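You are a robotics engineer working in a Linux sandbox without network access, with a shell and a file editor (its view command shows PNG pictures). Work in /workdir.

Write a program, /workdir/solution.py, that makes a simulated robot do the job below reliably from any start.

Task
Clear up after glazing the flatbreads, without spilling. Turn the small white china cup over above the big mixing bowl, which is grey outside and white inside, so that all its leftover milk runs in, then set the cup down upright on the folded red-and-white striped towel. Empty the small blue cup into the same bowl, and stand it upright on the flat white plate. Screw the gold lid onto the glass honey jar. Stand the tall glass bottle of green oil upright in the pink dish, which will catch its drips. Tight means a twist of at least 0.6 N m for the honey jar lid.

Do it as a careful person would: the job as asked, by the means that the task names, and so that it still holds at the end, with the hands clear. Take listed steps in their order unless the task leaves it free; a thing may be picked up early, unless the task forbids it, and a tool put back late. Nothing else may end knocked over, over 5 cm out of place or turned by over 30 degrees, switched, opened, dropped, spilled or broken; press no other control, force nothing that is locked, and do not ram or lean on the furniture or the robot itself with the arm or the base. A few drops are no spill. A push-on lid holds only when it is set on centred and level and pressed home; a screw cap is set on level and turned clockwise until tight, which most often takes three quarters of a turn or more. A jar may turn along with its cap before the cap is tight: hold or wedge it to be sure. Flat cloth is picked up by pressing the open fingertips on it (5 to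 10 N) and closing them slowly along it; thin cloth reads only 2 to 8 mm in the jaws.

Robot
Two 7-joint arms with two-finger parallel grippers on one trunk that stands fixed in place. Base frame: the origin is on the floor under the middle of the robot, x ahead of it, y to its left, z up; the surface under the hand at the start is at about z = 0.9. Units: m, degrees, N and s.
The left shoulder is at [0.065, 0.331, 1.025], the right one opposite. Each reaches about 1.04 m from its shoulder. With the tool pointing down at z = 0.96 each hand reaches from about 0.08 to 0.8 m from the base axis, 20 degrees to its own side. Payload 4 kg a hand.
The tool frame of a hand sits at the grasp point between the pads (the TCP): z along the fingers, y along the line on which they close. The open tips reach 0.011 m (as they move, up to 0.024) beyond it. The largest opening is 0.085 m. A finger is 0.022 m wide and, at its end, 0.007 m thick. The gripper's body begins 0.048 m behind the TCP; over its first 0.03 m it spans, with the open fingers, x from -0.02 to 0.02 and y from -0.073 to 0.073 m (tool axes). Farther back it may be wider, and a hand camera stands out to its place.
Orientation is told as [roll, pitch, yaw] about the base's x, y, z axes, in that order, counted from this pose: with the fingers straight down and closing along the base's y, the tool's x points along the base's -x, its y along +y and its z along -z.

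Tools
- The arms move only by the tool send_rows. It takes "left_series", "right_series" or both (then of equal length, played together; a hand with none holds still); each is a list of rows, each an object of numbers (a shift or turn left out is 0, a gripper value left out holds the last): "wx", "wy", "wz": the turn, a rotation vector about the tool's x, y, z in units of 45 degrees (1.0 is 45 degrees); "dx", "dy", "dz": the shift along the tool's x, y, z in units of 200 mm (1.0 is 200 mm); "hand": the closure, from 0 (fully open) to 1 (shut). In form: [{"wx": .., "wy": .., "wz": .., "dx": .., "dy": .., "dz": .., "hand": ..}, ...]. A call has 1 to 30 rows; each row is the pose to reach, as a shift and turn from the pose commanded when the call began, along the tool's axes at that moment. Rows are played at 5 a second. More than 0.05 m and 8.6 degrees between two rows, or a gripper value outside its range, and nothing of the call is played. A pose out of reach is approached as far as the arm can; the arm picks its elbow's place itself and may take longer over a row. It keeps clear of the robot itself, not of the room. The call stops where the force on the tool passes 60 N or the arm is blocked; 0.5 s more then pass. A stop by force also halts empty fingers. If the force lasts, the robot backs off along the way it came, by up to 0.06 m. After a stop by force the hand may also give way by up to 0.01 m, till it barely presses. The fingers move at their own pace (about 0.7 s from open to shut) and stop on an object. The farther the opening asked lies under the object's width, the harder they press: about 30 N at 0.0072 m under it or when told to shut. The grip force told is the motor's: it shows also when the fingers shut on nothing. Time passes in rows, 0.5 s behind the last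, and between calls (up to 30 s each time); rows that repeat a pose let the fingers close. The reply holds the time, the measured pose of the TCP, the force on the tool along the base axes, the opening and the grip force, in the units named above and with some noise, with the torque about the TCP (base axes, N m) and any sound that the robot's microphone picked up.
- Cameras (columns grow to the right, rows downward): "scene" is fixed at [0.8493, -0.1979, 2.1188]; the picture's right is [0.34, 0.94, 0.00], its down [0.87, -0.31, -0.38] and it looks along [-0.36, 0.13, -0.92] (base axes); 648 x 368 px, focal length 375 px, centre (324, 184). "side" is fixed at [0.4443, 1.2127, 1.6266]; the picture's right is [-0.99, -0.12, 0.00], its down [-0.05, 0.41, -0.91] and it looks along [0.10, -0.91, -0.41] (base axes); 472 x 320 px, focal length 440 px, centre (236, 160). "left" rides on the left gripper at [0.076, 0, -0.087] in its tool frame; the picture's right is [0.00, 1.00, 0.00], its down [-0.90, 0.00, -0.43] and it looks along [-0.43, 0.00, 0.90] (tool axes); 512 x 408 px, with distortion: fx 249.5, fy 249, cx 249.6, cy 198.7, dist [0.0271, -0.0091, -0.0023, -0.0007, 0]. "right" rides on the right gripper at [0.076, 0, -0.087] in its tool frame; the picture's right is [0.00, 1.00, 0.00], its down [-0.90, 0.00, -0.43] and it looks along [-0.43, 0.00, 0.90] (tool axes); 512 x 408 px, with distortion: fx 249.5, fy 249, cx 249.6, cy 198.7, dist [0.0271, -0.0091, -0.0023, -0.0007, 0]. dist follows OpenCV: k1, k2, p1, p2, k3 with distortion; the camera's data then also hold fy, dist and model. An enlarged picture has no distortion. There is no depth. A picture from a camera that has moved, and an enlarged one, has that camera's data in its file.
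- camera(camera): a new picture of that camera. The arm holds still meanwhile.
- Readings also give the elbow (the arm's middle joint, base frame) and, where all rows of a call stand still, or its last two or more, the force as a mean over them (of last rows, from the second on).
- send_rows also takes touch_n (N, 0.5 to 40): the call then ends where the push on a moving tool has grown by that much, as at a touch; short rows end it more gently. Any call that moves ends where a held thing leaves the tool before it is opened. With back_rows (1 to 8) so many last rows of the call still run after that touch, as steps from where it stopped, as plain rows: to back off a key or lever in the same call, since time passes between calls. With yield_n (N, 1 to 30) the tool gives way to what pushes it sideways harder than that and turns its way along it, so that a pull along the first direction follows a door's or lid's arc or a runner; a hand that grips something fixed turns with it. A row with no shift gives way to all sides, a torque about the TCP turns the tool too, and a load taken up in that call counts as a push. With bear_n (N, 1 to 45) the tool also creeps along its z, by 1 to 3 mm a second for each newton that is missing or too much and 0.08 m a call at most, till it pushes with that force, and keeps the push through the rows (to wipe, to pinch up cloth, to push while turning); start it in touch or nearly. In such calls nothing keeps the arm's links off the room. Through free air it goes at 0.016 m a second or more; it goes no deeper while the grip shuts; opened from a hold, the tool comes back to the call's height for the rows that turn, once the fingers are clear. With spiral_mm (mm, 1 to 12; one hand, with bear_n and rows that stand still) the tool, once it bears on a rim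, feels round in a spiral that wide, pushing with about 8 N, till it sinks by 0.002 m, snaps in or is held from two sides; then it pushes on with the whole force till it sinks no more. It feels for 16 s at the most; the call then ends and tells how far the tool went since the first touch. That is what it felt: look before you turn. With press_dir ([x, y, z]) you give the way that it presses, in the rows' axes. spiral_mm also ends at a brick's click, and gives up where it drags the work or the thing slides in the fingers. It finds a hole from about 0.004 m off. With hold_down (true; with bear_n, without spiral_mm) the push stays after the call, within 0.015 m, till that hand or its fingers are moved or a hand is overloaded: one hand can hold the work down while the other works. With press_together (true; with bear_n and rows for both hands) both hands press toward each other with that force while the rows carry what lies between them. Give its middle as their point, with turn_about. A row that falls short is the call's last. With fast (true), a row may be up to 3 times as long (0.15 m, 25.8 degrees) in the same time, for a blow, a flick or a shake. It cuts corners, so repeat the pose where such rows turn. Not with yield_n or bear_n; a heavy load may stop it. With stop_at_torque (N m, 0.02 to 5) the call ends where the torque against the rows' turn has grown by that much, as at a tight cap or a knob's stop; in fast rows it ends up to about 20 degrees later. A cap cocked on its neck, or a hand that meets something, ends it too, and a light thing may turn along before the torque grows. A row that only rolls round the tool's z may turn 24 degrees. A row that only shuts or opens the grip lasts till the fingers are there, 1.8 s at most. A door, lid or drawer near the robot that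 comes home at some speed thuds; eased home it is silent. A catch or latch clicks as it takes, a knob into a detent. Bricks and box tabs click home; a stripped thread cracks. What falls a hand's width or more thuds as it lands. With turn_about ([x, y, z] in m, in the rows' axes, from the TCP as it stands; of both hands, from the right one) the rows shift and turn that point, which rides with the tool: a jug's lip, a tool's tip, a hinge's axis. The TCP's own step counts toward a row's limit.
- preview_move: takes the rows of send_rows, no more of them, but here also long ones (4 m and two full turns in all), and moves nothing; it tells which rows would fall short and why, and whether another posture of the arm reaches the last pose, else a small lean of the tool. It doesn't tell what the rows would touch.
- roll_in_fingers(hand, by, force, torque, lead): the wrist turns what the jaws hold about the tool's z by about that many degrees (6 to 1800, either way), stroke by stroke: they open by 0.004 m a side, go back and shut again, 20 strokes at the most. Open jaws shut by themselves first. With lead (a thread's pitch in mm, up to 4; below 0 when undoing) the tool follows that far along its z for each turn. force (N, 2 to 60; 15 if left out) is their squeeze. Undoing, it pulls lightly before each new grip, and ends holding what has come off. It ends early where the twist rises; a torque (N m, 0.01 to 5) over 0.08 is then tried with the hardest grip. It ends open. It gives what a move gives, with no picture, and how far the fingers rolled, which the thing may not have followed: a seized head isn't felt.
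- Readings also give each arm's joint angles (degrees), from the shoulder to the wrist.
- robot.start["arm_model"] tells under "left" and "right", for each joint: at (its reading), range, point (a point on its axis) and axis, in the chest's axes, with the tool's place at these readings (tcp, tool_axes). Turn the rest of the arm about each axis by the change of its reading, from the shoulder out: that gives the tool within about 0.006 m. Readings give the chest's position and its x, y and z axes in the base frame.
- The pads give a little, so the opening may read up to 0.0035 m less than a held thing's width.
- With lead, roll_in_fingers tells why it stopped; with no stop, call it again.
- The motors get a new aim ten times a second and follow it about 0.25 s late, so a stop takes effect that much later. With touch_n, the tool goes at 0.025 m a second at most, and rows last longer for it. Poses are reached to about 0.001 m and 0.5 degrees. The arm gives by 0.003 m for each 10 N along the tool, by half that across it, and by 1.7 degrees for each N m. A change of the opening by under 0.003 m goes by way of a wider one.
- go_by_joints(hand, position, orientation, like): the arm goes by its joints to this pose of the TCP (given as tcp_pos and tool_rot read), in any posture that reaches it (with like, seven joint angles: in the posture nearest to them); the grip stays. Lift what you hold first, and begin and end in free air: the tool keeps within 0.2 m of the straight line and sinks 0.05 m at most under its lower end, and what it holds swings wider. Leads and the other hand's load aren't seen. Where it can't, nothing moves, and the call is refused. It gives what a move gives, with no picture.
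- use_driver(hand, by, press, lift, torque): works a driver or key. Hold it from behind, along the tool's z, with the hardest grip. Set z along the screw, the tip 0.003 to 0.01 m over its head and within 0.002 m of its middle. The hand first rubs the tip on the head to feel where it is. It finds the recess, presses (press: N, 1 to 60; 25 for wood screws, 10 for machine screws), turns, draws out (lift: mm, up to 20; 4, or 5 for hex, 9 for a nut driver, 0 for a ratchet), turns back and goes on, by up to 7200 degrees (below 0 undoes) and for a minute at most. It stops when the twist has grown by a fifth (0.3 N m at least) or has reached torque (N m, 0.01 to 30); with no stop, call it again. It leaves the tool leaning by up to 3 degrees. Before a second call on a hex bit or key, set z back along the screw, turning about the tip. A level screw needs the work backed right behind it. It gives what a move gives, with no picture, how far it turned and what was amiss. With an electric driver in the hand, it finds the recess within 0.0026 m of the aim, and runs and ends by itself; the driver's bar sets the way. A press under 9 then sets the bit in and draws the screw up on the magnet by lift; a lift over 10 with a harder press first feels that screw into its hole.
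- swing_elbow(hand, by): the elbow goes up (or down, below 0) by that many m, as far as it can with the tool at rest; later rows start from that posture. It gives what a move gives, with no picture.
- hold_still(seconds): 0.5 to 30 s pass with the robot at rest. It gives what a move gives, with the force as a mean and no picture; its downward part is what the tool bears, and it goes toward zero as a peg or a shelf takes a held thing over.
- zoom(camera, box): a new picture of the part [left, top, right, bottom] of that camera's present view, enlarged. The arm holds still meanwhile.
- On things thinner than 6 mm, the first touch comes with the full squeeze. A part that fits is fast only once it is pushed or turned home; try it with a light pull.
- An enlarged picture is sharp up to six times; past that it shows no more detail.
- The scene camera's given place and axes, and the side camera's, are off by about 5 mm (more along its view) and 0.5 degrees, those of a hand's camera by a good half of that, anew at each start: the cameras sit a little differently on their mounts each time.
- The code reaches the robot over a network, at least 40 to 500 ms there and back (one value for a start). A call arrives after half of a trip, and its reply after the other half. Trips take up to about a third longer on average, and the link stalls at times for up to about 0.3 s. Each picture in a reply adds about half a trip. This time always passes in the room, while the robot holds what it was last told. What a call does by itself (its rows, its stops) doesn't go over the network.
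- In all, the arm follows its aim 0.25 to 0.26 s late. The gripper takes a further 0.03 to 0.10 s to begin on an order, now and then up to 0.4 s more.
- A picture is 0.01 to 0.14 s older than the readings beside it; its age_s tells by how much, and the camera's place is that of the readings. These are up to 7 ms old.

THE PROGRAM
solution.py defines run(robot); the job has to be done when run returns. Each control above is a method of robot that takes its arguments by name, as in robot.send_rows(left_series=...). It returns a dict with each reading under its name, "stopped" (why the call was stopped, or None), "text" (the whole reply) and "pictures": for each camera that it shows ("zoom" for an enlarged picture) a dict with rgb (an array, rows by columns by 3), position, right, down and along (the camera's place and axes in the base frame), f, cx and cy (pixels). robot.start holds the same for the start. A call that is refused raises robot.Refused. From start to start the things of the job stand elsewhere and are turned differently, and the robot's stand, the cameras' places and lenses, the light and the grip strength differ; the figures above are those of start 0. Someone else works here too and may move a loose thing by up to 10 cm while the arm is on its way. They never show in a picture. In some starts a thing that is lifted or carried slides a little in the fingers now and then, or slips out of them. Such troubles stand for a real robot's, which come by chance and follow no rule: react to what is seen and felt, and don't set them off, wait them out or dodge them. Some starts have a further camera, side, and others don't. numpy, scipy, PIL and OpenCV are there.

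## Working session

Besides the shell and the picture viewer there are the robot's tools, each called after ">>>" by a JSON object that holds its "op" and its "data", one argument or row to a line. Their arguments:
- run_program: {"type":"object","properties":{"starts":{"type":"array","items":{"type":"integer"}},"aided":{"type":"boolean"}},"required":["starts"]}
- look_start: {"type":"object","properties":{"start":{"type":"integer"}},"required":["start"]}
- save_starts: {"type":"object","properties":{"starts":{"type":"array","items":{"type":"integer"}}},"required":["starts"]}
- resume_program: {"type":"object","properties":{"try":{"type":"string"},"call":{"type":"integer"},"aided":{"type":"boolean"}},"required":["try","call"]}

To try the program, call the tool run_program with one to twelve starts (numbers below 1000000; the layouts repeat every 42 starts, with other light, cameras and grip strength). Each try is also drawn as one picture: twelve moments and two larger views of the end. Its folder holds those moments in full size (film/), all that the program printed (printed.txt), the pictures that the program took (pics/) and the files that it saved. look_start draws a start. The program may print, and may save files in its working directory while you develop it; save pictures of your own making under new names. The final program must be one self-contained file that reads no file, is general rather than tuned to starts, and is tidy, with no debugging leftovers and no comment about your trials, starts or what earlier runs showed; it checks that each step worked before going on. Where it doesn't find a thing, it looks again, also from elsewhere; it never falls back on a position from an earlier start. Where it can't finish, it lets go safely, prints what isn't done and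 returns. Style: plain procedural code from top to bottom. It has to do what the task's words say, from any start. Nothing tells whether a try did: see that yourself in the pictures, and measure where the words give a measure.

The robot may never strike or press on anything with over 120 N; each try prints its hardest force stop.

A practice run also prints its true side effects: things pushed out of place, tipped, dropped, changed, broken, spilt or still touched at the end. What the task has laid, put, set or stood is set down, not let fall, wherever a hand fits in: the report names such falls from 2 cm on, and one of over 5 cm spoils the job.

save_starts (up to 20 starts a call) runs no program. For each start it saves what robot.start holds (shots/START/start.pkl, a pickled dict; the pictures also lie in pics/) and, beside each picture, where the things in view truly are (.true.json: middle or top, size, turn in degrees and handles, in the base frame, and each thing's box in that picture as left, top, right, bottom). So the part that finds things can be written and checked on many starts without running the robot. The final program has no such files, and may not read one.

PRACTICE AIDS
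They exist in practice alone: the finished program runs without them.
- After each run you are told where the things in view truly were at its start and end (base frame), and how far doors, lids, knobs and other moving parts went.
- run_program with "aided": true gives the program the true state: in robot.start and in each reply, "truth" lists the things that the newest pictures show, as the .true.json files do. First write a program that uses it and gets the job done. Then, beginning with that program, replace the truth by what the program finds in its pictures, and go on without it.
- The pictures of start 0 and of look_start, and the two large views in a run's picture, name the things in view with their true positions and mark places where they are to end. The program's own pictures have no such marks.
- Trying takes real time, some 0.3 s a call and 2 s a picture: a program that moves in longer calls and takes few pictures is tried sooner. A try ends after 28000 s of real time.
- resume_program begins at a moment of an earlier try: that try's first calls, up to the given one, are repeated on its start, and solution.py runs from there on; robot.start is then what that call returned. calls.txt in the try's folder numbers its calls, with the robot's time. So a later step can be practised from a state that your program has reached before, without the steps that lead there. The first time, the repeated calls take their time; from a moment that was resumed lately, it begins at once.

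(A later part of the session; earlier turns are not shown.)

```bash
cd /workdir; ls; wc -l parts/*; cat build.sh; cat parts/00_head.py parts/10_kin.py
```

```text
build.sh
built.py
dev
log.pkl
parts
pics
runs
shots
solution.py
start0
v
   47 parts/00_head.py
   85 parts/10_kin.py
  192 parts/20_plan.py
  184 parts/30_move.py
  156 parts/40_vision.py
  148 parts/45_find.py
  623 parts/50_job.py
 1435 total
#!/bin/bash
cd /workdir; cat parts/00* parts/10* parts/20* parts/30* parts/40* parts/45* parts/50* > built.py
case "$1" in truth|log) (cat built.py; sed "s/AIDMODE/$1/" dev/aid.py) > solution.py;; plain) cp built.py solution.py;; esac
"""Clear up after glazing: empty two cups, close the honey jar, stand the oil bottle in its dish.

A "way" is (x, y, z, azimuth, lean, roll): the place of a work point that rides with the tool,
the direction in which the fingers lean away from straight down, how far they lean, and the
roll about them. With no roll the hand's camera is on the upper side.
"""
import cv2
import numpy as np
from scipy.optimize import least_squares
from scipy.spatial.transform import Rotation

HANDS = ("left", "right")
TABLE = 0.9
UP = np.array([0.0, 0.0, 1.0])
KEEP = np.nan
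TOOL_DOWN = np.diag([-1.0, 1.0, -1.0])
FULL_OPENING = 0.085
TABLE_MIDDLE = np.array([0.65, -0.1, TABLE])
MAP_CELL, MAP_CELLS = 0.005, 200

# Outline of each thing as stacked upright cylinders: (radius, height).
SHAPES = {
    "white cup": [(0.045, 0.046)],
    "blue cup": [(0.045, 0.046)],
    "bowl": [(0.13, 0.125)],
    "towel": [(0.105, 0.017)],
    "plate": [(0.1, 0.02)],
    "dish": [(0.074, 0.041)],
    "jar": [(0.035, 0.1)],
    "lid": [(0.03, 0.014)],
    "bottle": [(0.056, 0.23), (0.042, 0.3), (0.028, 0.4)],
}
# Things that may stand one on the other.
PAIRS = [("white cup", "towel"), ("blue cup", "plate"), ("lid", "jar"), ("bottle", "dish")]

state = {}    # the robot, its newest readings, its arm models and where each hand was sent
places = {}   # thing -> (x, y, z) of the middle of its foot


class Trouble(Exception):
    """A step did not come off."""


class Refusal(Trouble):
    """The robot would not make a move, and nothing moved."""


# ---------------------------------------------------------------- kinematics

def attitude(angles):
    """Tool axes for (azimuth, lean, roll); takes one triple or many."""
    angles = np.asarray(angles, float) * [1, -1, 1] + [0, 180, 180]
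    return Rotation.from_euler("ZYZ", angles, degrees=True).as_matrix()


def tool_pose(way, point):
    """TCP and tool axes that put the work point, given in tool axes, on the way."""
    axes = attitude(way[..., 3:])
    return way[..., :3] - axes @ point, axes


def heading(azimuth):
    angle = np.radians(azimuth)
    return np.stack([np.cos(angle), np.sin(angle), np.zeros_like(angle)], axis=-1)


def azimuth_of(vector):
    return np.degrees(np.arctan2(vector[1], vector[0]))


def level_distance(a, b):
    return float(np.linalg.norm(np.subtract(a[:2], b[:2])))


def shoulder_of(hand):
    return state["arms"][hand]["points"][1]


def read_arm_models(start):
    chest, origin = np.array(start["chest axes"]).T, np.array(start["chest position"])
    state["arms"] = {}
    for hand, model in start["arm_model"].items():
        axes = np.array(model["axis"]) @ chest.T
        axes /= np.linalg.norm(axes, axis=1, keepdims=True)
        state["arms"][hand] = {
            "at": np.radians(model["at"]),
            "range": np.radians(model["range"]),
            "points": np.array(model["point"]) @ chest.T + origin,
            "axes": axes,
            "skews": [np.cross(np.eye(3), axis) for axis in axes],
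            "tcp": chest @ model["tcp"] + origin,
            "tool": Rotation.from_matrix(chest @ np.array(model["tool_axes"]).T).as_matrix(),
        }


def forward(hand, joints):
    """TCP, tool axes, joint points and joint axes for a batch of postures."""
    arm = state["arms"][hand]
    count = len(joints)
    turn, shift = np.broadcast_to(np.eye(3), (count, 3, 3)), np.zeros((count, 3))
    points, axes = np.empty((count, 7, 3)), np.empty((count, 7, 3))
    for j, skew in enumerate(arm["skews"]):
        points[:, j] = turn @ arm["points"][j] + shift
        axes[:, j] = turn @ arm["axes"][j]
        angle = (joints[:, j] - arm["at"][j])[:, None, None]
        turn = turn @ (np.eye(3) + np.sin(angle) * skew + (1 - np.cos(angle)) * (skew @ skew))
        shift = points[:, j] - turn @ arm["points"][j]
    return turn @ arm["tcp"] + shift, turn @ arm["tool"], points, axes


def inverse(hand, joints, tcp, tool, rounds):
    """Least joint motion toward the poses, as the arm itself moves; also gives the last miss."""
    for _ in range(rounds):
        at, axes_now, points, axes = forward(hand, joints)
        twist = 0.5 * np.cross(axes_now, tool, axis=-2).sum(-1)
        miss = np.concatenate([tcp - at, 0.3 * twist], axis=1)
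        columns = np.concatenate([np.cross(axes, at[:, None] - points), 0.3 * axes], axis=2)
        normal = columns.transpose(0, 2, 1) @ columns + 1e-4 * np.eye(6)
        step = (columns @ np.linalg.solve(normal, miss[..., None]))[..., 0]
        joints = joints + step / np.maximum(1, np.abs(step).max(1, keepdims=True) / 0.5)
    return joints, np.linalg.norm(miss, axis=1)


def postures(hand, tcp, tool, tries):
    """Several postures for each pose, and the index of the pose that each belongs to."""
    index = np.repeat(np.arange(len(tcp)), tries)
    low, high = [-70, -10, -80, 50, -110, -90, -150], [70, 60, 80, 130, 110, 100, 150]
    joints = np.radians(state["random"].uniform(low, high, (len(index), 7)))
    joints, miss = inverse(hand, joints, tcp[index], tool[index], 18)
    return (joints[miss < 1e-3] + np.pi) % (2 * np.pi) - np.pi, index[miss < 1e-3]
```

```bash
cd /workdir; cat parts/20_plan.py parts/30_move.py
```

```text
# ---------------------------------------------------------------- planning

# Balls that cover the hand (tool axes: x, y, z, radius) and the arm (share of the link, radius).
HAND_BALLS = np.array([
    [0, 0, -0.075, 0.032], [0, 0, -0.115, 0.042], [-0.037, 0, -0.1, 0.02], [0.08, 0, -0.095, 0.02],
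    [0.055, 0.025, -0.155, 0.025], [0.055, -0.025, -0.155, 0.025], [0, 0, -0.16, 0.043],
    [0, 0, -0.21, 0.043], [0, 0, -0.26, 0.052], [0, 0, -0.31, 0.064]])
FOREARM = np.array([[0.0, 0.072], [0.2, 0.06], [0.4, 0.05], [0.6, 0.05], [0.8, 0.055]])
UPPER_ARM = np.array([[0.2, 0.06], [0.4, 0.055], [0.6, 0.055], [0.8, 0.062]])
TRUNK = (-0.01, 0.0, 0.045, 2.0)
CLUTTER_TOP = TABLE + 0.06
JOINT_STRENGTH = np.array([34.8, 34.8, 34.8, 34.8, 7.5, 7.5, 7.5])


def make_grasp(opening=FULL_OPENING, point=(0, 0, 0), load=(), weight=0.0):
    """What the planner knows of a hand: opening, work point, balls and weight of its load."""
    return {"opening": opening, "point": np.array(point, float), "load": np.reshape(load, (-1, 4)), "weight": weight}


def balls(frames, grasp):
    """Centres and radii of balls over the load, fingers, hand and arm, in this order."""
    tcp, tool, points, _ = frames
    half = grasp["opening"] / 2
    fingers = [[0, side * y, z, radius] for side in (1, -1) for y, z, radius in
               ((half + 0.004, 0.005, 0.014), (half + 0.012, -0.027, 0.017), (0.03 + half / 2, -0.06, 0.02))]
    rigid = np.vstack([grasp["load"], fingers, HAND_BALLS])
    shoulder, elbow, wrist = points[:, None, 1], points[:, None, 3], points[:, None, 5]
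    centres = np.concatenate([tcp[:, None] + rigid[:, :3] @ tool.transpose(0, 2, 1),
                              elbow + FOREARM[:, :1] * (wrist - elbow),
                              shoulder + UPPER_ARM[:, :1] * (elbow - shoulder)], axis=1)
    return centres, np.concatenate([rigid[:, 3], FOREARM[:, 1], UPPER_ARM[:, 1]])


def surroundings(hand, ignore=(), partner=False):
    """Upright cylinders (x, y, radius, top) and the other arm's balls that a hand must miss."""
    cylinders = [TRUNK] + [(*place[:2], radius, place[2] + height) for name, place in places.items()
                           if name not in ignore for radius, height in SHAPES[name]]
    other = other_hand(hand)
    cylinders.append((*state["arms"][other]["points"][0][:2], 0.06, 1.08))
    centres, radii = balls(forward(other, joints_now(other)[None]), make_grasp())
    return np.array(cylinders), np.column_stack([centres[0], radii + (-0.03 if partner else 0.02)])


def clutter_distance(x, y):
    """Level distance to the nearest thing on the table that is not part of the job."""
    index = [np.clip(np.round((value - middle) / MAP_CELL).astype(int) + MAP_CELLS, 0, 2 * MAP_CELLS)
             for value, middle in zip((x, y), TABLE_MIDDLE)]
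    return state["clutter"][tuple(index)]


def joint_loads(frames, weight):
    """Torque of the arm's own weight and of its load on each joint."""
    tcp, _, points, axes = frames
    moments = np.zeros_like(points)
    for centre, force, joints in ((points[:, 3], 19.4, 3), (points[:, 5], 19.3, 5), (tcp, 10.0 + weight, 6)):
        moments[:, :joints] += force * (centre[:, None] - points[:, :joints])
    return moments[..., 0] * axes[..., 1] - moments[..., 1] * axes[..., 0]


def risk(hand, joints, grasp, around):
    """Cost of each posture: grows near things and joint limits, infinite where it is not safe."""
    arm = state["arms"][hand]
    frames = forward(hand, joints)
    centres, radii = balls(frames, grasp)
    x, y, z = centres.astype(np.float32).transpose(2, 0, 1)
    cylinders, others = around
    gap = np.hypot(clutter_distance(x, y), np.maximum(z - CLUTTER_TOP, 0))
    for cx, cy, radius, top in cylinders.tolist():
        aside, above = np.maximum(np.sqrt((x - cx) ** 2 + (y - cy) ** 2) - radius, 0), np.maximum(z - top, 0)
        gap = np.minimum(gap, np.sqrt(aside ** 2 + above ** 2))
    for cx, cy, cz, radius in others[others[:, 3] > 0.018].tolist():
        gap = np.minimum(gap, np.sqrt((x - cx) ** 2 + (y - cy) ** 2 + (z - cz) ** 2) - radius)
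    gap = (gap - radii).min(1)
    tips, whole_hand = len(grasp["load"]) + 6, len(radii) - len(FOREARM) - len(UPPER_ARM)
    over_table = (z - radii)[:, tips:].min(1) - TABLE
    shoulder, elbow = frames[2][:, 1], frames[2][:, 3]
    for share in (-0.3, 0.0, 0.3, 0.6):
        own = shoulder + share * ((elbow - shoulder) if share > 0 else 0.42 * UP)
        apart = np.linalg.norm(centres[:, :whole_hand] - own[:, None], axis=2) - radii[:whole_hand]
        gap = np.minimum(gap, apart.min(1) - 0.06)
    slack = np.degrees(np.minimum(joints - arm["range"][:, 0], arm["range"][:, 1] - joints)).min(1)
    strain = np.abs(joint_loads(frames, grasp["weight"])) / JOINT_STRENGTH
    cost = (12 * np.maximum(1 - gap / 0.05, 0) ** 2 + 3 * np.maximum(1 - over_table / 0.03, 0) ** 2
            + 6 * np.maximum(1 - slack / 15, 0) ** 2 + 150 * (np.maximum(strain - 0.82, 0) ** 2).sum(1)
            + 20 * np.maximum(-0.03 - elbow[:, 0], 0) + 20 * np.maximum(TABLE + 0.2 - elbow[:, 2], 0))
    return np.where((gap > 0.004) & (over_table > 0.002) & (slack > 2) & (strain.max(1) < 1), cost, np.inf)


def trace(hand, joints, start, goal, grasp, around):
    """Follow a straight leg from each posture; gives the end postures and the legs' costs."""
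    change = goal - start
    steps = np.maximum(np.linalg.norm(change[:, :3], axis=1) / 0.04, np.linalg.norm(change[:, 3:], axis=1) / 10)
    steps = np.maximum(np.ceil(steps), 1).astype(int)
    joints, cost = joints.copy(), steps.astype(float)
    for k in range(1, steps.max() + 1):
        live = np.flatnonzero((steps >= k) & np.isfinite(cost))
        if not len(live):
            break
        way = start[live] + change[live] * (k / steps[live])[:, None]
        moved, miss = inverse(hand, joints[live], *tool_pose(way, grasp["point"]), 3)
        stride = np.degrees(np.abs(moved - joints[live]).max(1))
        cost[live] += np.where(miss < 0.002, (stride / 14) ** 4, np.inf) + risk(hand, moved, grasp, around)
        joints[live] = moved
    return joints, cost


def to(place=(KEEP, KEEP), z=KEEP, turn=0.0, lean=KEEP, roll=KEEP, back=0.0):
    """A step of a plan. The azimuth is given as a turn, and back stops short along the heading."""
    return [place[0], place[1], z, turn, lean, roll, back]


def resolve(way, step):
    """The way that a step leads to."""
    step = np.asarray(step, float)
    goal = np.where(np.isnan(step[..., :6]), way, step[..., :6])
    goal[..., 3] = way[..., 3] + step[..., 3]
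    goal[..., :3] -= step[..., 6:] * heading(goal[..., 3])
    return goal


def entry_ways(step, azimuths, leans):
    return np.array([resolve(np.array([0, 0, 0, azimuth, lean, 0.0]), step) for azimuth in azimuths for lean in leans])


def search(hand, stages, entries=None):
    """Beam search through stages of (alternative step lists, grasp, surroundings).

    It begins at the hand's present way, or at any posture for any of the entry ways. Gives
    plans, cheapest first: cost, first posture, first way, and the ways of each stage.
    """
    _, grasp, around = stages[0]
    if entries is None:
        joints, ways, cost = joints_now(hand)[None], way_now(hand, grasp["point"])[None], np.zeros(1)
    else:
        joints, index = postures(hand, *tool_pose(entries, grasp["point"]), max(20, 1000 // len(entries)))
        ways = entries[index]
        if not len(joints):
            return []
        travel = np.degrees(np.abs(joints - joints_now(hand)))
        cost = travel.max(1) / 15 + travel[:, :3].sum(1) / 40 + 3 * risk(hand, joints, grasp, around)
    first, history = joints, ways[:, None]
    for options, grasp, around in stages:
        options = np.array(options, float)
        order = np.argsort(cost)
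        order = order[np.isfinite(cost[order])]
        if not len(order):
            return []
        kinds = np.column_stack([history[order, -1, 3] // 20, np.round(joints[order][:, [2, 4]] / 0.7)])
        order = order[np.sort(np.unique(kinds, axis=0, return_index=True)[1])][:max(12, 500 // len(options))]
        parent, steps = np.repeat(order, len(options)), np.tile(options, (len(order), 1, 1))
        first, history, joints, cost = first[parent], history[parent], joints[parent], cost[parent]
        for k in range(steps.shape[1]):
            goal = resolve(history[:, -1], steps[:, k])
            joints, extra = trace(hand, joints, history[:, -1], goal, grasp, around)
            history, cost = np.concatenate([history, goal[:, None]], axis=1), cost + extra
            alive = np.isfinite(cost)
            if not alive.any():
                return []
            first, history, joints, cost, steps = (a[alive] for a in (first, history, joints, cost, steps))
    cuts = np.cumsum([len(options[0]) for options, _, _ in stages])[:-1]
    return [{"hand": hand, "cost": cost[i], "posture": first[i], "entry": history[i, 0],
             "legs": np.split(history[i, 1:], cuts), "grasp": stages[0][1]} for i in np.argsort(cost)[:8]]


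def joint_route(hand, goal, direct, partner):
    """Postures that lead the empty arm clear of everything to the goal, or None."""
    start, around = joints_now(hand), surroundings(hand, partner=partner)
    grasp = make_grasp(float(reading(hand, "gripper_width")))
    share = state["random"].uniform(0.1, 0.9, (160, 1))
    vias = start + share * (goal - start) + state["random"].normal(0, [0.5, 0.3, 0.4, 0.4, 0.4, 0.4, 0.3], (160, 7))
    vias[80:] = park_posture(hand) + state["random"].normal(0, [0.8, 0.2, 0.3, 0.2, 0.5, 0.3, 0.5], (80, 7))
    vias[0] = (start + goal) / 2
    cost = np.where(np.arange(len(vias)) > 0, 8.0, 0.0 if direct else np.inf)
    leaving = forward(hand, start[None])[0]
    for a, b in ((start, vias), (vias, goal)):
        span = np.degrees(np.abs(b - a).max(1))
        path = (a + np.linspace(0, 1, 20)[:, None, None] * (b - a)).reshape(-1, 7)
        tcp = forward(hand, path)[0]
        danger = risk(hand, path, grasp, around) + np.where(tcp[:, 2] < TABLE + 0.04, np.inf, 0)
        danger = np.where(np.linalg.norm(tcp - leaving, axis=1) < 0.02, np.minimum(danger, 30), danger)
        cost += (span / 10 + 0.1) * (1 + danger.reshape(20, -1).mean(0))
    best = np.argmin(cost)
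    if not np.isfinite(cost[best]):
        return None
    return [goal] if best == 0 else [vias[best], goal]


def park_posture(hand):
    """Folded, high and turned outward: clear of the table and of the scene camera's view."""
    return np.radians([-65, -15, 0, 72, 0, 105, 0])


# ---------------------------------------------------------------- moving

def other_hand(hand):
    return HANDS[1 - HANDS.index(hand)]


def call(control, **arguments):
    """Use a control and keep its readings."""
    robot = state["robot"]
    try:
        reply = getattr(robot, control)(**arguments)
    except robot.Refused as refusal:
        raise Refusal(f"{control} was refused: {refusal}")
    if "time" in reply:
        state["now"] = reply
    return reply


def reading(hand, name):
    return np.array(state["now"][f"{hand}_{name}"])


def joints_now(hand):
    return np.radians(reading(hand, "joint angles"))


def measured_pose(hand):
    turn = Rotation.from_euler("xyz", reading(hand, "tool_rot"), degrees=True)
    return reading(hand, "tcp_pos"), turn.as_matrix() @ TOOL_DOWN


def way_now(hand, point=np.zeros(3)):
    tcp, tool = state["sent"][hand]
    return np.concatenate([tcp + tool @ point, state["angles"][hand]])


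def take_measured(hand):
    """After a stop the hand's aim is where it stands."""
    tcp, tool = state["sent"][hand] = measured_pose(hand)
    known = state["angles"][hand]

    def misfit(angles):
        turn = Rotation.from_matrix(attitude(angles).T @ tool).as_rotvec(degrees=True)
        return np.append(turn, 0.05 * (angles - known)[2])

    state["angles"][hand] = least_squares(misfit, known).x


def closure(opening):
    return float(np.clip(1 - opening / FULL_OPENING, 0, 1))


def follow(hand, ways, point=np.zeros(3), stride=0.04, swing=8.0, eased=0, opening=None, **options):
    """Move through the ways in straight legs. True if a touch or a torque ended the move.

    Stride and swing bound a row. An eased leg has at least that many rows and starts and ends softly.
    """
    last, samples = way_now(hand, point), []
    for way in np.atleast_2d(np.array(ways, float)):
        tcp, tool = tool_pose(np.linspace(last, way, 21), point)
        length = np.linalg.norm(np.diff(tcp, axis=0), axis=1).max() * 20
        turn = np.degrees(Rotation.from_matrix(tool[1:] @ tool[:-1].transpose(0, 2, 1)).magnitude().max()) * 20
        rows = int(np.ceil(max(length / stride, turn / swing, 0.5) * (2 if eased else 1)))
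        shares = np.linspace(0, 1, max(rows, eased) + 1)[1:, None]
        if eased:
            shares -= np.sin(2 * np.pi * shares) / (2 * np.pi)
        samples += list(last + shares * (way - last))
        last = way
    for batch in np.array_split(np.array(samples), -(-len(samples) // 30)):
        origin, axes = state["sent"][hand]
        tcp, tool = tool_pose(batch, point)
        turns = Rotation.from_matrix(axes.T @ tool).as_rotvec(degrees=True)
        rows = [dict(zip(("dx", "dy", "dz", "wx", "wy", "wz"), values))
                for values in np.hstack([(tcp - origin) @ axes / 0.2, turns / 45]).tolist()]
        if opening is not None:
            rows[0]["hand"] = closure(opening)
        reply = call("send_rows", **{f"{hand}_series": rows}, **options)
        remarks = " ".join(f"{key}: {value}" for key, value in reply.items()
                           if key.startswith("stopped in") or "out of reach" in key)
        if remarks or reply["stopped"] or "bear_n" in options:
            at, axes = measured_pose(hand)
            nearest = np.argmin(np.linalg.norm(tcp - at, axis=1) + 0.1 * np.linalg.norm(tool - axes, axis=(1, 2)))
            state["angles"][hand] = batch[nearest, 3:]
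            take_measured(hand)
        else:
            state["sent"][hand], state["angles"][hand] = (tcp[-1], tool[-1]), batch[-1, 3:]
        if remarks or reply["stopped"]:
            if "asked" in remarks:
                return True
            raise Trouble(f"the {hand} hand fell short ({remarks or reply['stopped']})")
    return False


def shift(hand, by, **options):
    return follow(hand, way_now(hand) + np.append(by, [0, 0, 0]), **options)


def set_fingers(hand, opening):
    """Open or shut the fingers and give the opening that they reach."""
    call("send_rows", **{f"{hand}_series": [{"hand": closure(opening)}]})
    return float(reading(hand, "gripper_width"))


def go_to_posture(hand, goal):
    """Go by the joints, in halves where the tool would stray far from the straight line."""
    start = joints_now(hand)
    tcp, tool, _, _ = forward(hand, np.linspace(start, goal, 21))
    line = (tcp[-1] - tcp[0]) / (np.linalg.norm(tcp[-1] - tcp[0]) + 1e-9)
    along = np.clip((tcp - tcp[0]) @ line, 0, np.linalg.norm(tcp[-1] - tcp[0]))
    stray = np.linalg.norm(tcp - tcp[0] - along[:, None] * line, axis=1).max()
    if stray > 0.17 or tcp[:, 2].min() < min(tcp[0, 2], tcp[-1, 2]) - 0.035:
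        go_to_posture(hand, (start + goal) / 2)
        return go_to_posture(hand, goal)
    turn = Rotation.from_matrix(tool[-1] @ TOOL_DOWN).as_euler("xyz", degrees=True)
    reply = call("go_by_joints", hand=hand, position=tcp[-1].tolist(), orientation=turn.tolist(),
                 like=np.degrees(goal).tolist())
    state["sent"][hand] = tcp[-1], tool[-1]
    if reply["stopped"] or np.linalg.norm(reading(hand, "tcp_pos") - tcp[-1]) > 0.02:
        take_measured(hand)
        raise Trouble(f"the {hand} arm did not reach its posture ({reply['stopped']})")


def travel(hand, goal, partner=False):
    """Bring an empty arm to a posture, by another route if one is refused. True if it got there."""
    for attempt in range(4):
        route = joint_route(hand, goal, attempt == 0, partner)
        try:
            for posture in route or ():
                go_to_posture(hand, posture)
        except Refusal:
            continue
        if route:
            return True
    return False


def enter(plans, name, partner=False):
    """Bring an empty hand to the entry of the best plan that it can get to; gives that plan."""
    for plan in sorted(plans, key=lambda plan: plan["cost"])[:6]:
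        hand = plan["hand"]
        if not partner:
            park(other_hand(hand))
        if travel(hand, plan["posture"], partner):
            state["angles"][hand] = plan["entry"][3:]
            return plan
    raise Trouble(f"no clear way to the {name}")


def park(hand, partner=False):
    if np.abs(joints_now(hand) - park_posture(hand)).max() > 0.4 and not travel(hand, park_posture(hand), partner):
        raise Trouble(f"no clear way back for the {hand} arm")


def advance(hand, stages, what):
    """Plan the stages afresh from where the hand stands; gives the ways of the first."""
    plans = search(hand, stages) or search(hand, stages[:2])
    if not plans:
        raise Trouble(f"the {hand} hand has no clear way {what}")
    return plans[0]["legs"][0]


def draw_back():
    """Before anything is known of the table: hands up and toward their shoulders, then aside."""
    for hand in HANDS:
        arm, (tcp, tool) = state["arms"][hand], measured_pose(hand)
        if tcp[2] < TABLE + 0.33:
            inward = (shoulder_of(hand) - tcp) * [1, 1, 0]
            goal = tcp + inward * (1 - 0.27 / np.linalg.norm(inward)) + (TABLE + 0.32 - tcp[2]) * UP
            joints, _ = inverse(hand, joints_now(hand)[None], goal[None], tool[None], 12)
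            go_to_posture(hand, np.clip(joints[0], arm["range"][:, 0] + 0.03, arm["range"][:, 1] - 0.03))
        go_to_posture(hand, park_posture(hand))


def begin(robot):
    places.clear()
    state.clear()
    state.update(robot=robot, now=robot.start, random=np.random.default_rng(0), sent={}, angles={},
                 held={}, above={}, blueness={}, drift={}, done=set(), clutter=np.ones((2 * MAP_CELLS + 1,) * 2))
    read_arm_models(robot.start)
    for hand in HANDS:
        state["angles"][hand] = np.array([180.0, 0.0, 0.0])
        take_measured(hand)
```

```bash
cd /workdir; cat parts/40_vision.py parts/45_find.py
```

```text
# ---------------------------------------------------------------- seeing

# For each thing: circular edges (radius, height) and a coloured band (tint, inner and outer radius,
# height, share of the band that shows the tint).
LOOKS = {
    "bowl": ([(0.129, 0.125), (0.123, 0.125)], ("pale", 0.0, 0.12, 0.125, 0.9)),
    "dish": ([(0.074, 0.04), (0.068, 0.04)], ("pink", 0.06, 0.074, 0.04, 0.5)),
    "plate": ([(0.0995, 0.019)], ("pale", 0.0, 0.09, 0.015, 0.9)),
    "towel": ([], ("striped", 0.0, 0.1, 0.017, 0.8)),
    "jar": ([(0.035, 0.065), (0.0255, 0.094)], ("honey", 0.0, 0.03, 0.07, 0.4)),
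    "lid": ([(0.03, 0.011)], ("gold", 0.0, 0.028, 0.013, 0.6)),
    "white cup": ([(0.045, 0.045), (0.0385, 0.045)], ("pale", 0.0, 0.036, 0.046, 0.8)),
    "blue cup": ([(0.045, 0.045), (0.0385, 0.045)], ("pale", 0.0, 0.036, 0.046, 0.8)),
}
FINE_CIRCLES = {"lid": [(0.0295, 0.012)], "jar": [(0.035, 0.066), (0.0216, 0.094)]}
# The bottle is known by what is dark in it: oil, stopper and pourer (radius, height, contrast).
BOTTLE_DARKS = [(0.043, 0.05, 0.4), (0.043, 0.17, 0.4), (0.012, 0.335, 0.6), (0.016, 0.352, 0.6)]


def project(picture, points):
    """Pixel columns and rows of points; points behind the camera fall outside the picture."""
    relative = points - picture["position"]
    depth = np.maximum(relative @ picture["along"], 1e-4)
    x, y = (np.clip(relative @ picture[axis] / depth, -2, 2) for axis in ("right", "down"))
    k1, k2, p1, p2, k3 = picture["dist"] if "dist" in picture else np.zeros(5)
    r2 = x * x + y * y
    radial = 1 + r2 * (k1 + r2 * (k2 + r2 * k3))
    x, y = (x * radial + 2 * p1 * x * y + p2 * (r2 + 2 * x * x),
            y * radial + 2 * p2 * x * y + p1 * (r2 + 2 * y * y))
    return picture["cx"] + picture["f"] * x, picture["cy"] + picture.get("fy", picture["f"]) * y


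def develop(picture):
    """Add the colours relative to the picture's own grey, which takes out exposure and cast."""
    rgb = np.asarray(picture["rgb"], np.float32)
    some = rgb[::4, ::4].reshape(-1, 3)
    plain = some[(some.min(1) > 0.62 * some.max(1)) & (some.min(1) > 70) & (some.max(1) < 250)]
    grey = np.median(plain, axis=0) if len(plain) > 50 else np.full(3, 180, np.float32)
    return dict(picture, colours=(rgb + 6) / (grey + 6))


def top_view(picture, centre, cells, cell):
    """The level plane through centre as seen from above (rows along x), and what of it is in view."""
    steps = np.arange(-cells, cells + 1) * cell
    plane = centre + np.stack(np.broadcast_arrays(steps[:, None], steps[None], 0.0), axis=-1)
    columns, rows = (np.float32(pixels - 0.5) for pixels in project(picture, plane))
    colours = picture["colours"]
    pixels_in_cell = cell * picture["f"] / np.linalg.norm(centre - picture["position"])
    if pixels_in_cell > 1.2:
        colours = cv2.GaussianBlur(colours, (0, 0), 0.4 * pixels_in_cell)
    seen = (columns > 1) & (rows > 1) & (columns < colours.shape[1] - 2) & (rows < colours.shape[0] - 2)
    return cv2.remap(colours, columns, rows, cv2.INTER_LINEAR, borderMode=cv2.BORDER_REPLICATE), np.float32(seen)


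def offsets(radius):
    """Complex offsets of the cells of a square kernel."""
    steps = np.arange(-int(radius) - 3, int(radius) + 4)
    return steps[:, None] + 1j * steps[None]


def gather(image, kernel):
    return cv2.filter2D(np.float32(image), -1, np.float32(kernel), borderType=cv2.BORDER_CONSTANT)


def band_mean(image, seen, inner, outer):
    """Mean of an image over the ring between two radii (cells) round each cell."""
    distance = np.abs(offsets(outer))
    band = np.clip(outer + 0.5 - distance, 0, 1) * np.clip(distance - inner + 1, 0, 1)
    band /= band.sum()
    return gather(image * seen, band) / np.maximum(gather(seen, band), 0.6)


def circle_evidence(view, seen, radius):
    """How well edges follow a circle of that radius (cells) round each cell, up to about 1."""
    smooth = cv2.GaussianBlur(np.log(view), (0, 0), 0.8)
    slope = np.gradient(smooth, axis=0) + 1j * np.gradient(smooth, axis=1)
    edges = seen * (slope ** 2).mean(2) / ((np.abs(slope) ** 2).mean(2) + 0.008 ** 2)
    offset = offsets(radius)
    ring = np.exp(-0.5 * ((np.abs(offset) - radius) / 0.7) ** 2)
    ring /= ring.sum()
    normals = ring * np.exp(2j * np.angle(offset))
    return (gather(edges.real, normals.real) + gather(edges.imag, normals.imag)) / np.maximum(gather(seen, ring), 0.6)


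def tint(kind, view, cell):
    """Mask of the cells that show a kind of colour."""
    red, green, blue = view.transpose(2, 0, 1)
    redness, yellowness = np.log(red / green), np.log(green / blue)
    if kind == "pale":
        return (green > 0.6) & (np.abs(redness) < 0.15) & (np.abs(yellowness) < 0.2)
    if kind == "pink":
        return (redness > 0.22) & (yellowness < -0.06)
    if kind == "honey":
        return (redness > 0.3) & (red < 1.0)
    if kind == "gold":
        return (yellowness > 0.35) & (redness < 0.4)
    if kind == "wood":
        return (yellowness > 0.17) & (redness < 0.4) & (green > 0.6)
    reds = np.uint8(redness > 0.35)
    brush = np.uint8(np.abs(offsets(0.018 / cell)) <= 0.018 / cell)
    stripes = reds & ~cv2.morphologyEx(reds, cv2.MORPH_OPEN, brush)
    return cv2.morphologyEx(stripes, cv2.MORPH_CLOSE, brush) > 0


def likeness(name, picture, centre, cells, cell):
    """For each cell round centre, how much the picture looks as if the thing stood there."""
    if name == "bottle":
        contrasts = []
        for radius, height, contrast in BOTTLE_DARKS:
            view, seen = top_view(picture, centre + height * UP, cells, cell)
            bright = np.log(view.max(2))
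            inside = band_mean(bright, seen, 0, radius / cell)
            contrasts.append(np.tanh((band_mean(bright, seen, radius / cell + 1, 1.7 * radius / cell) - inside) / contrast))
        return 0.5 * np.mean(contrasts, axis=0) + 0.5 * np.min(contrasts, axis=0)
    circles, (kind, inner, outer, height, share) = LOOKS[name]
    view, seen = top_view(picture, centre + height * UP, cells, cell)
    colour = band_mean(tint(kind, view, cell), seen, inner / cell, outer / cell) / share
    if not circles:
        return colour
    edges = [circle_evidence(*top_view(picture, centre + height * UP, cells, cell), radius / cell)
             for radius, height in circles]
    return np.minimum(colour, 1) * np.mean(edges, axis=0)


def peak(scores):
    """Row and column of the highest score, to a fraction of a cell, counted from the middle."""
    i, j = np.add(np.unravel_index(np.argmax(scores[1:-1, 1:-1]), np.subtract(scores.shape, 2)), 1)
    fine = [np.clip((a - c) / min(2 * (a - 2 * b + c), -1e-9), -0.5, 0.5)
            for a, b, c in (scores[i - 1:i + 2, j], scores[i, j - 1:j + 2])]
    return np.array([i, j]) + fine - len(scores) // 2


def spot(name, picture, near, reach, taken=()):
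    """Best place for a thing within reach of near, apart from taken (place, radius), and its score."""
    radius = SHAPES[name][0][0]
    cell = max(radius / 45, 0.8 * np.linalg.norm(near - picture["position"]) / picture["f"], reach / 220)
    cells = int((reach + 1.5 * radius) / cell) + 4
    scores = likeness(name, picture, near, cells, cell)
    ground = offsets(cells - 3) * cell
    scores[np.abs(ground) > reach] = -1
    for place, size in taken:
        scores[np.abs(ground - complex(*(place - near)[:2])) < size] = -1
    return near + np.append(peak(scores) * cell, 0), float(scores.max())


def fine_spot(name, picture, near):
    """The middle of the lid or jar to a fraction of a millimetre, and its score."""
    cell = 0.0003
    cells = int(0.052 / cell)
    views = [(top_view(picture, near + height * UP, cells, cell), radius / cell) for radius, height in FINE_CIRCLES[name]]
    scores = np.mean([np.max([circle_evidence(*view, scale * radius) for scale in np.linspace(0.96, 1.04, 11)], axis=0)
                      for view, radius in views], axis=0)
    scores[np.abs(offsets(cells - 3)) * cell > 0.012] = -1
    return near + np.append(peak(scores) * cell, 0), float(scores.max())


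# ---------------------------------------------------------------- finding the things

CUPS = ("white cup", "blue cup")
GOOD_SCORE = 0.45
STRAY = 0.13   # how far from its last place a thing is looked for


def photograph(camera):
    return develop(call("camera", camera=camera)["pictures"][camera])


def enlarge(camera, picture, foot, half, top):
    """An enlarged picture of the space round a place, or None if that is out of the camera's view."""
    corners = foot + np.array([[x, y, z] for x in (-half, half) for y in (-half, half) for z in (0, top)])
    rows, columns = picture["rgb"].shape[:2]
    pixels = np.clip(np.column_stack(project(picture, corners)), 0, [columns, rows]).astype(int)
    if np.ptp(pixels, axis=0).min() < 16:
        return None
    box = [*pixels.min(0).tolist(), *pixels.max(0).tolist()]
    return develop(call("zoom", camera=camera, box=box)["pictures"]["zoom"])


def others_than(name, shift=0.0):
    """Spots where the thing cannot be because another stands there."""
    return [(place - shift, SHAPES[other][0][0] + 0.5 * SHAPES[name][0][0]) for other, place in places.items()
            if other != name and not any(other in pair and name in pair for pair in PAIRS)
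            and other not in [held for held, _ in state["held"].values()]]


def scene_drift(place):
    """What to add to a place seen by the scene camera, judged by what the hand cameras saw."""
    if not state["drift"]:
        return np.zeros(3)
    spots, drifts = (np.array(values) for values in zip(*state["drift"].values()))
    odd = np.linalg.norm(drifts - np.median(drifts, axis=0), axis=1) / 0.012
    weights = 1 / (np.linalg.norm(spots - place, axis=1) ** 2 + 0.01) / (1 + odd ** 4)
    return weights @ drifts / weights.sum()


def look_from_above(name, near=None, reach=STRAY):
    """Look for a thing in an enlarged scene picture and note its place. True if it is there."""
    near = places[name] if near is None else near
    drift = scene_drift(near)
    picture = enlarge("scene", state["scene"], near - drift, reach + 1.3 * SHAPES[name][0][0], SHAPES[name][-1][1])
    if picture is None:
        return False
    place, score = spot(name, picture, near - drift, reach, others_than(name, drift))
    if score < GOOD_SCORE:
        return False
    places[name], state["above"][name] = place + drift, place
    if name in CUPS:
        state["blueness"][name] = blueness(picture, place)
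    return True


def look_by_hand(hand, name, reach=STRAY):
    """Look for a thing with a hand's camera and note its place. True if it is there."""
    place, score = spot(name, photograph(hand), places[name], reach, others_than(name))
    if score < GOOD_SCORE:
        return False
    seen_above = state["above"].pop(name, None)
    if seen_above is not None and name not in ("towel", "bottle") and level_distance(place, seen_above) < 0.04:
        state["drift"][name] = place, place - seen_above
    places[name] = place
    return True


def look_again(hand, name):
    """Find a thing on the way to it, from the hand or else from above; gives how far it was off."""
    before = places[name]
    if not (look_by_hand(hand, name) or look_from_above(name)):
        raise Trouble(f"lost sight of the {name}")
    return level_distance(before, places[name])


def blueness(picture, foot):
    """How blue the rim and the outer wall of a cup look."""
    view, seen = top_view(picture, foot + 0.04 * UP, 60, 0.001)
    blue = np.clip(np.log(view[..., 2] / view[..., 0]), 0, None)
    return float(band_mean(blue, seen, 40, 50)[60, 60])


def map_clutter():
    """Note where the wooden pins lie, which are the only other tall things near the job."""
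    view, seen = top_view(state["scene"], TABLE_MIDDLE + 0.03 * UP, MAP_CELLS, MAP_CELL)
    wood = np.uint8(tint("wood", view, MAP_CELL) * seen)
    count, labels, stats, _ = cv2.connectedComponentsWithStats(cv2.morphologyEx(wood, cv2.MORPH_OPEN, np.ones((3, 3))))
    long = [label for label in range(1, count) if np.hypot(*stats[label, 2:4]) > 0.15 / MAP_CELL]
    distance = cv2.distanceTransform(np.uint8(~np.isin(labels, long)), cv2.DIST_L2, 5) * MAP_CELL
    state["clutter"] = np.clip(distance - 0.01, 0, 1)


def is_bare(place, name):
    """Whether the scene picture shows bare table, with room for the thing, at a place."""
    radius = SHAPES[name][0][0] + 0.02
    view, seen = top_view(state["scene"], place - scene_drift(place), 20, MAP_CELL)
    coloured = np.ptp(np.log(view), axis=2) > 0.3
    return (place[0] > 0.3 and seen.all() and band_mean(coloured, seen, 0, radius / MAP_CELL)[20, 20] < 0.05
            and all(level_distance(place, other) > size + radius for other, size in others_than(name)))


def search_table(name):
    """Try the likeliest spots of the whole scene picture in turn. True if the thing was found."""
    tried = [(np.array([-1.0, 0, TABLE]), 1.15)]
    for _ in range(4):
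        near, score = spot(name, state["scene"], TABLE_MIDDLE, 0.85, others_than(name) + tried)
        if look_from_above(name, near + scene_drift(near), 0.04):
            return True
        tried.append((near, 0.05))
    return False


def search_by_hand(name):
    """Look over the table from both hands' cameras. True if the thing was found."""
    for hand in HANDS:
        for azimuth in (-50, 0, 50):
            way = np.array([*(shoulder_of(hand) + 0.35 * heading(azimuth))[:2], TABLE + 0.5, azimuth, 60, 0])
            plans = search(hand, [([[to()]], make_grasp(), surroundings(hand))], way[None])
            if plans:
                enter(plans, "table")
                picture = photograph(hand)
                ahead = (way[:3] + 0.25 * heading(azimuth)) * [1, 1, 0] + TABLE * UP
                place, score = spot(name, picture, ahead, 0.45, others_than(name) + [(np.array([-1.0, 0, TABLE]), 1.15)])
                if score > GOOD_SCORE:
                    places[name] = place
                    return True
    return False


def find(*names):
    """Bring the places of these things up to date, with the arms out of the way."""
    state["scene"] = photograph("scene")
    for name in names:
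        if not (name in places and look_from_above(name)):
            places.pop(name, None)
            search_table(name) or search_by_hand(name)


def survey():
    find("dish", "bowl", "towel", "plate", "bottle", "jar", "lid", *CUPS)
    map_clutter()
    white, blue = (state["blueness"].get(cup) for cup in CUPS)
    if white is not None and white > (0.02 if blue is None else blue):
        for notes in (places, state["above"]):
            swapped = {other: notes.pop(cup) for cup, other in zip(CUPS, CUPS[::-1]) if cup in notes}
            notes.update(swapped)
```

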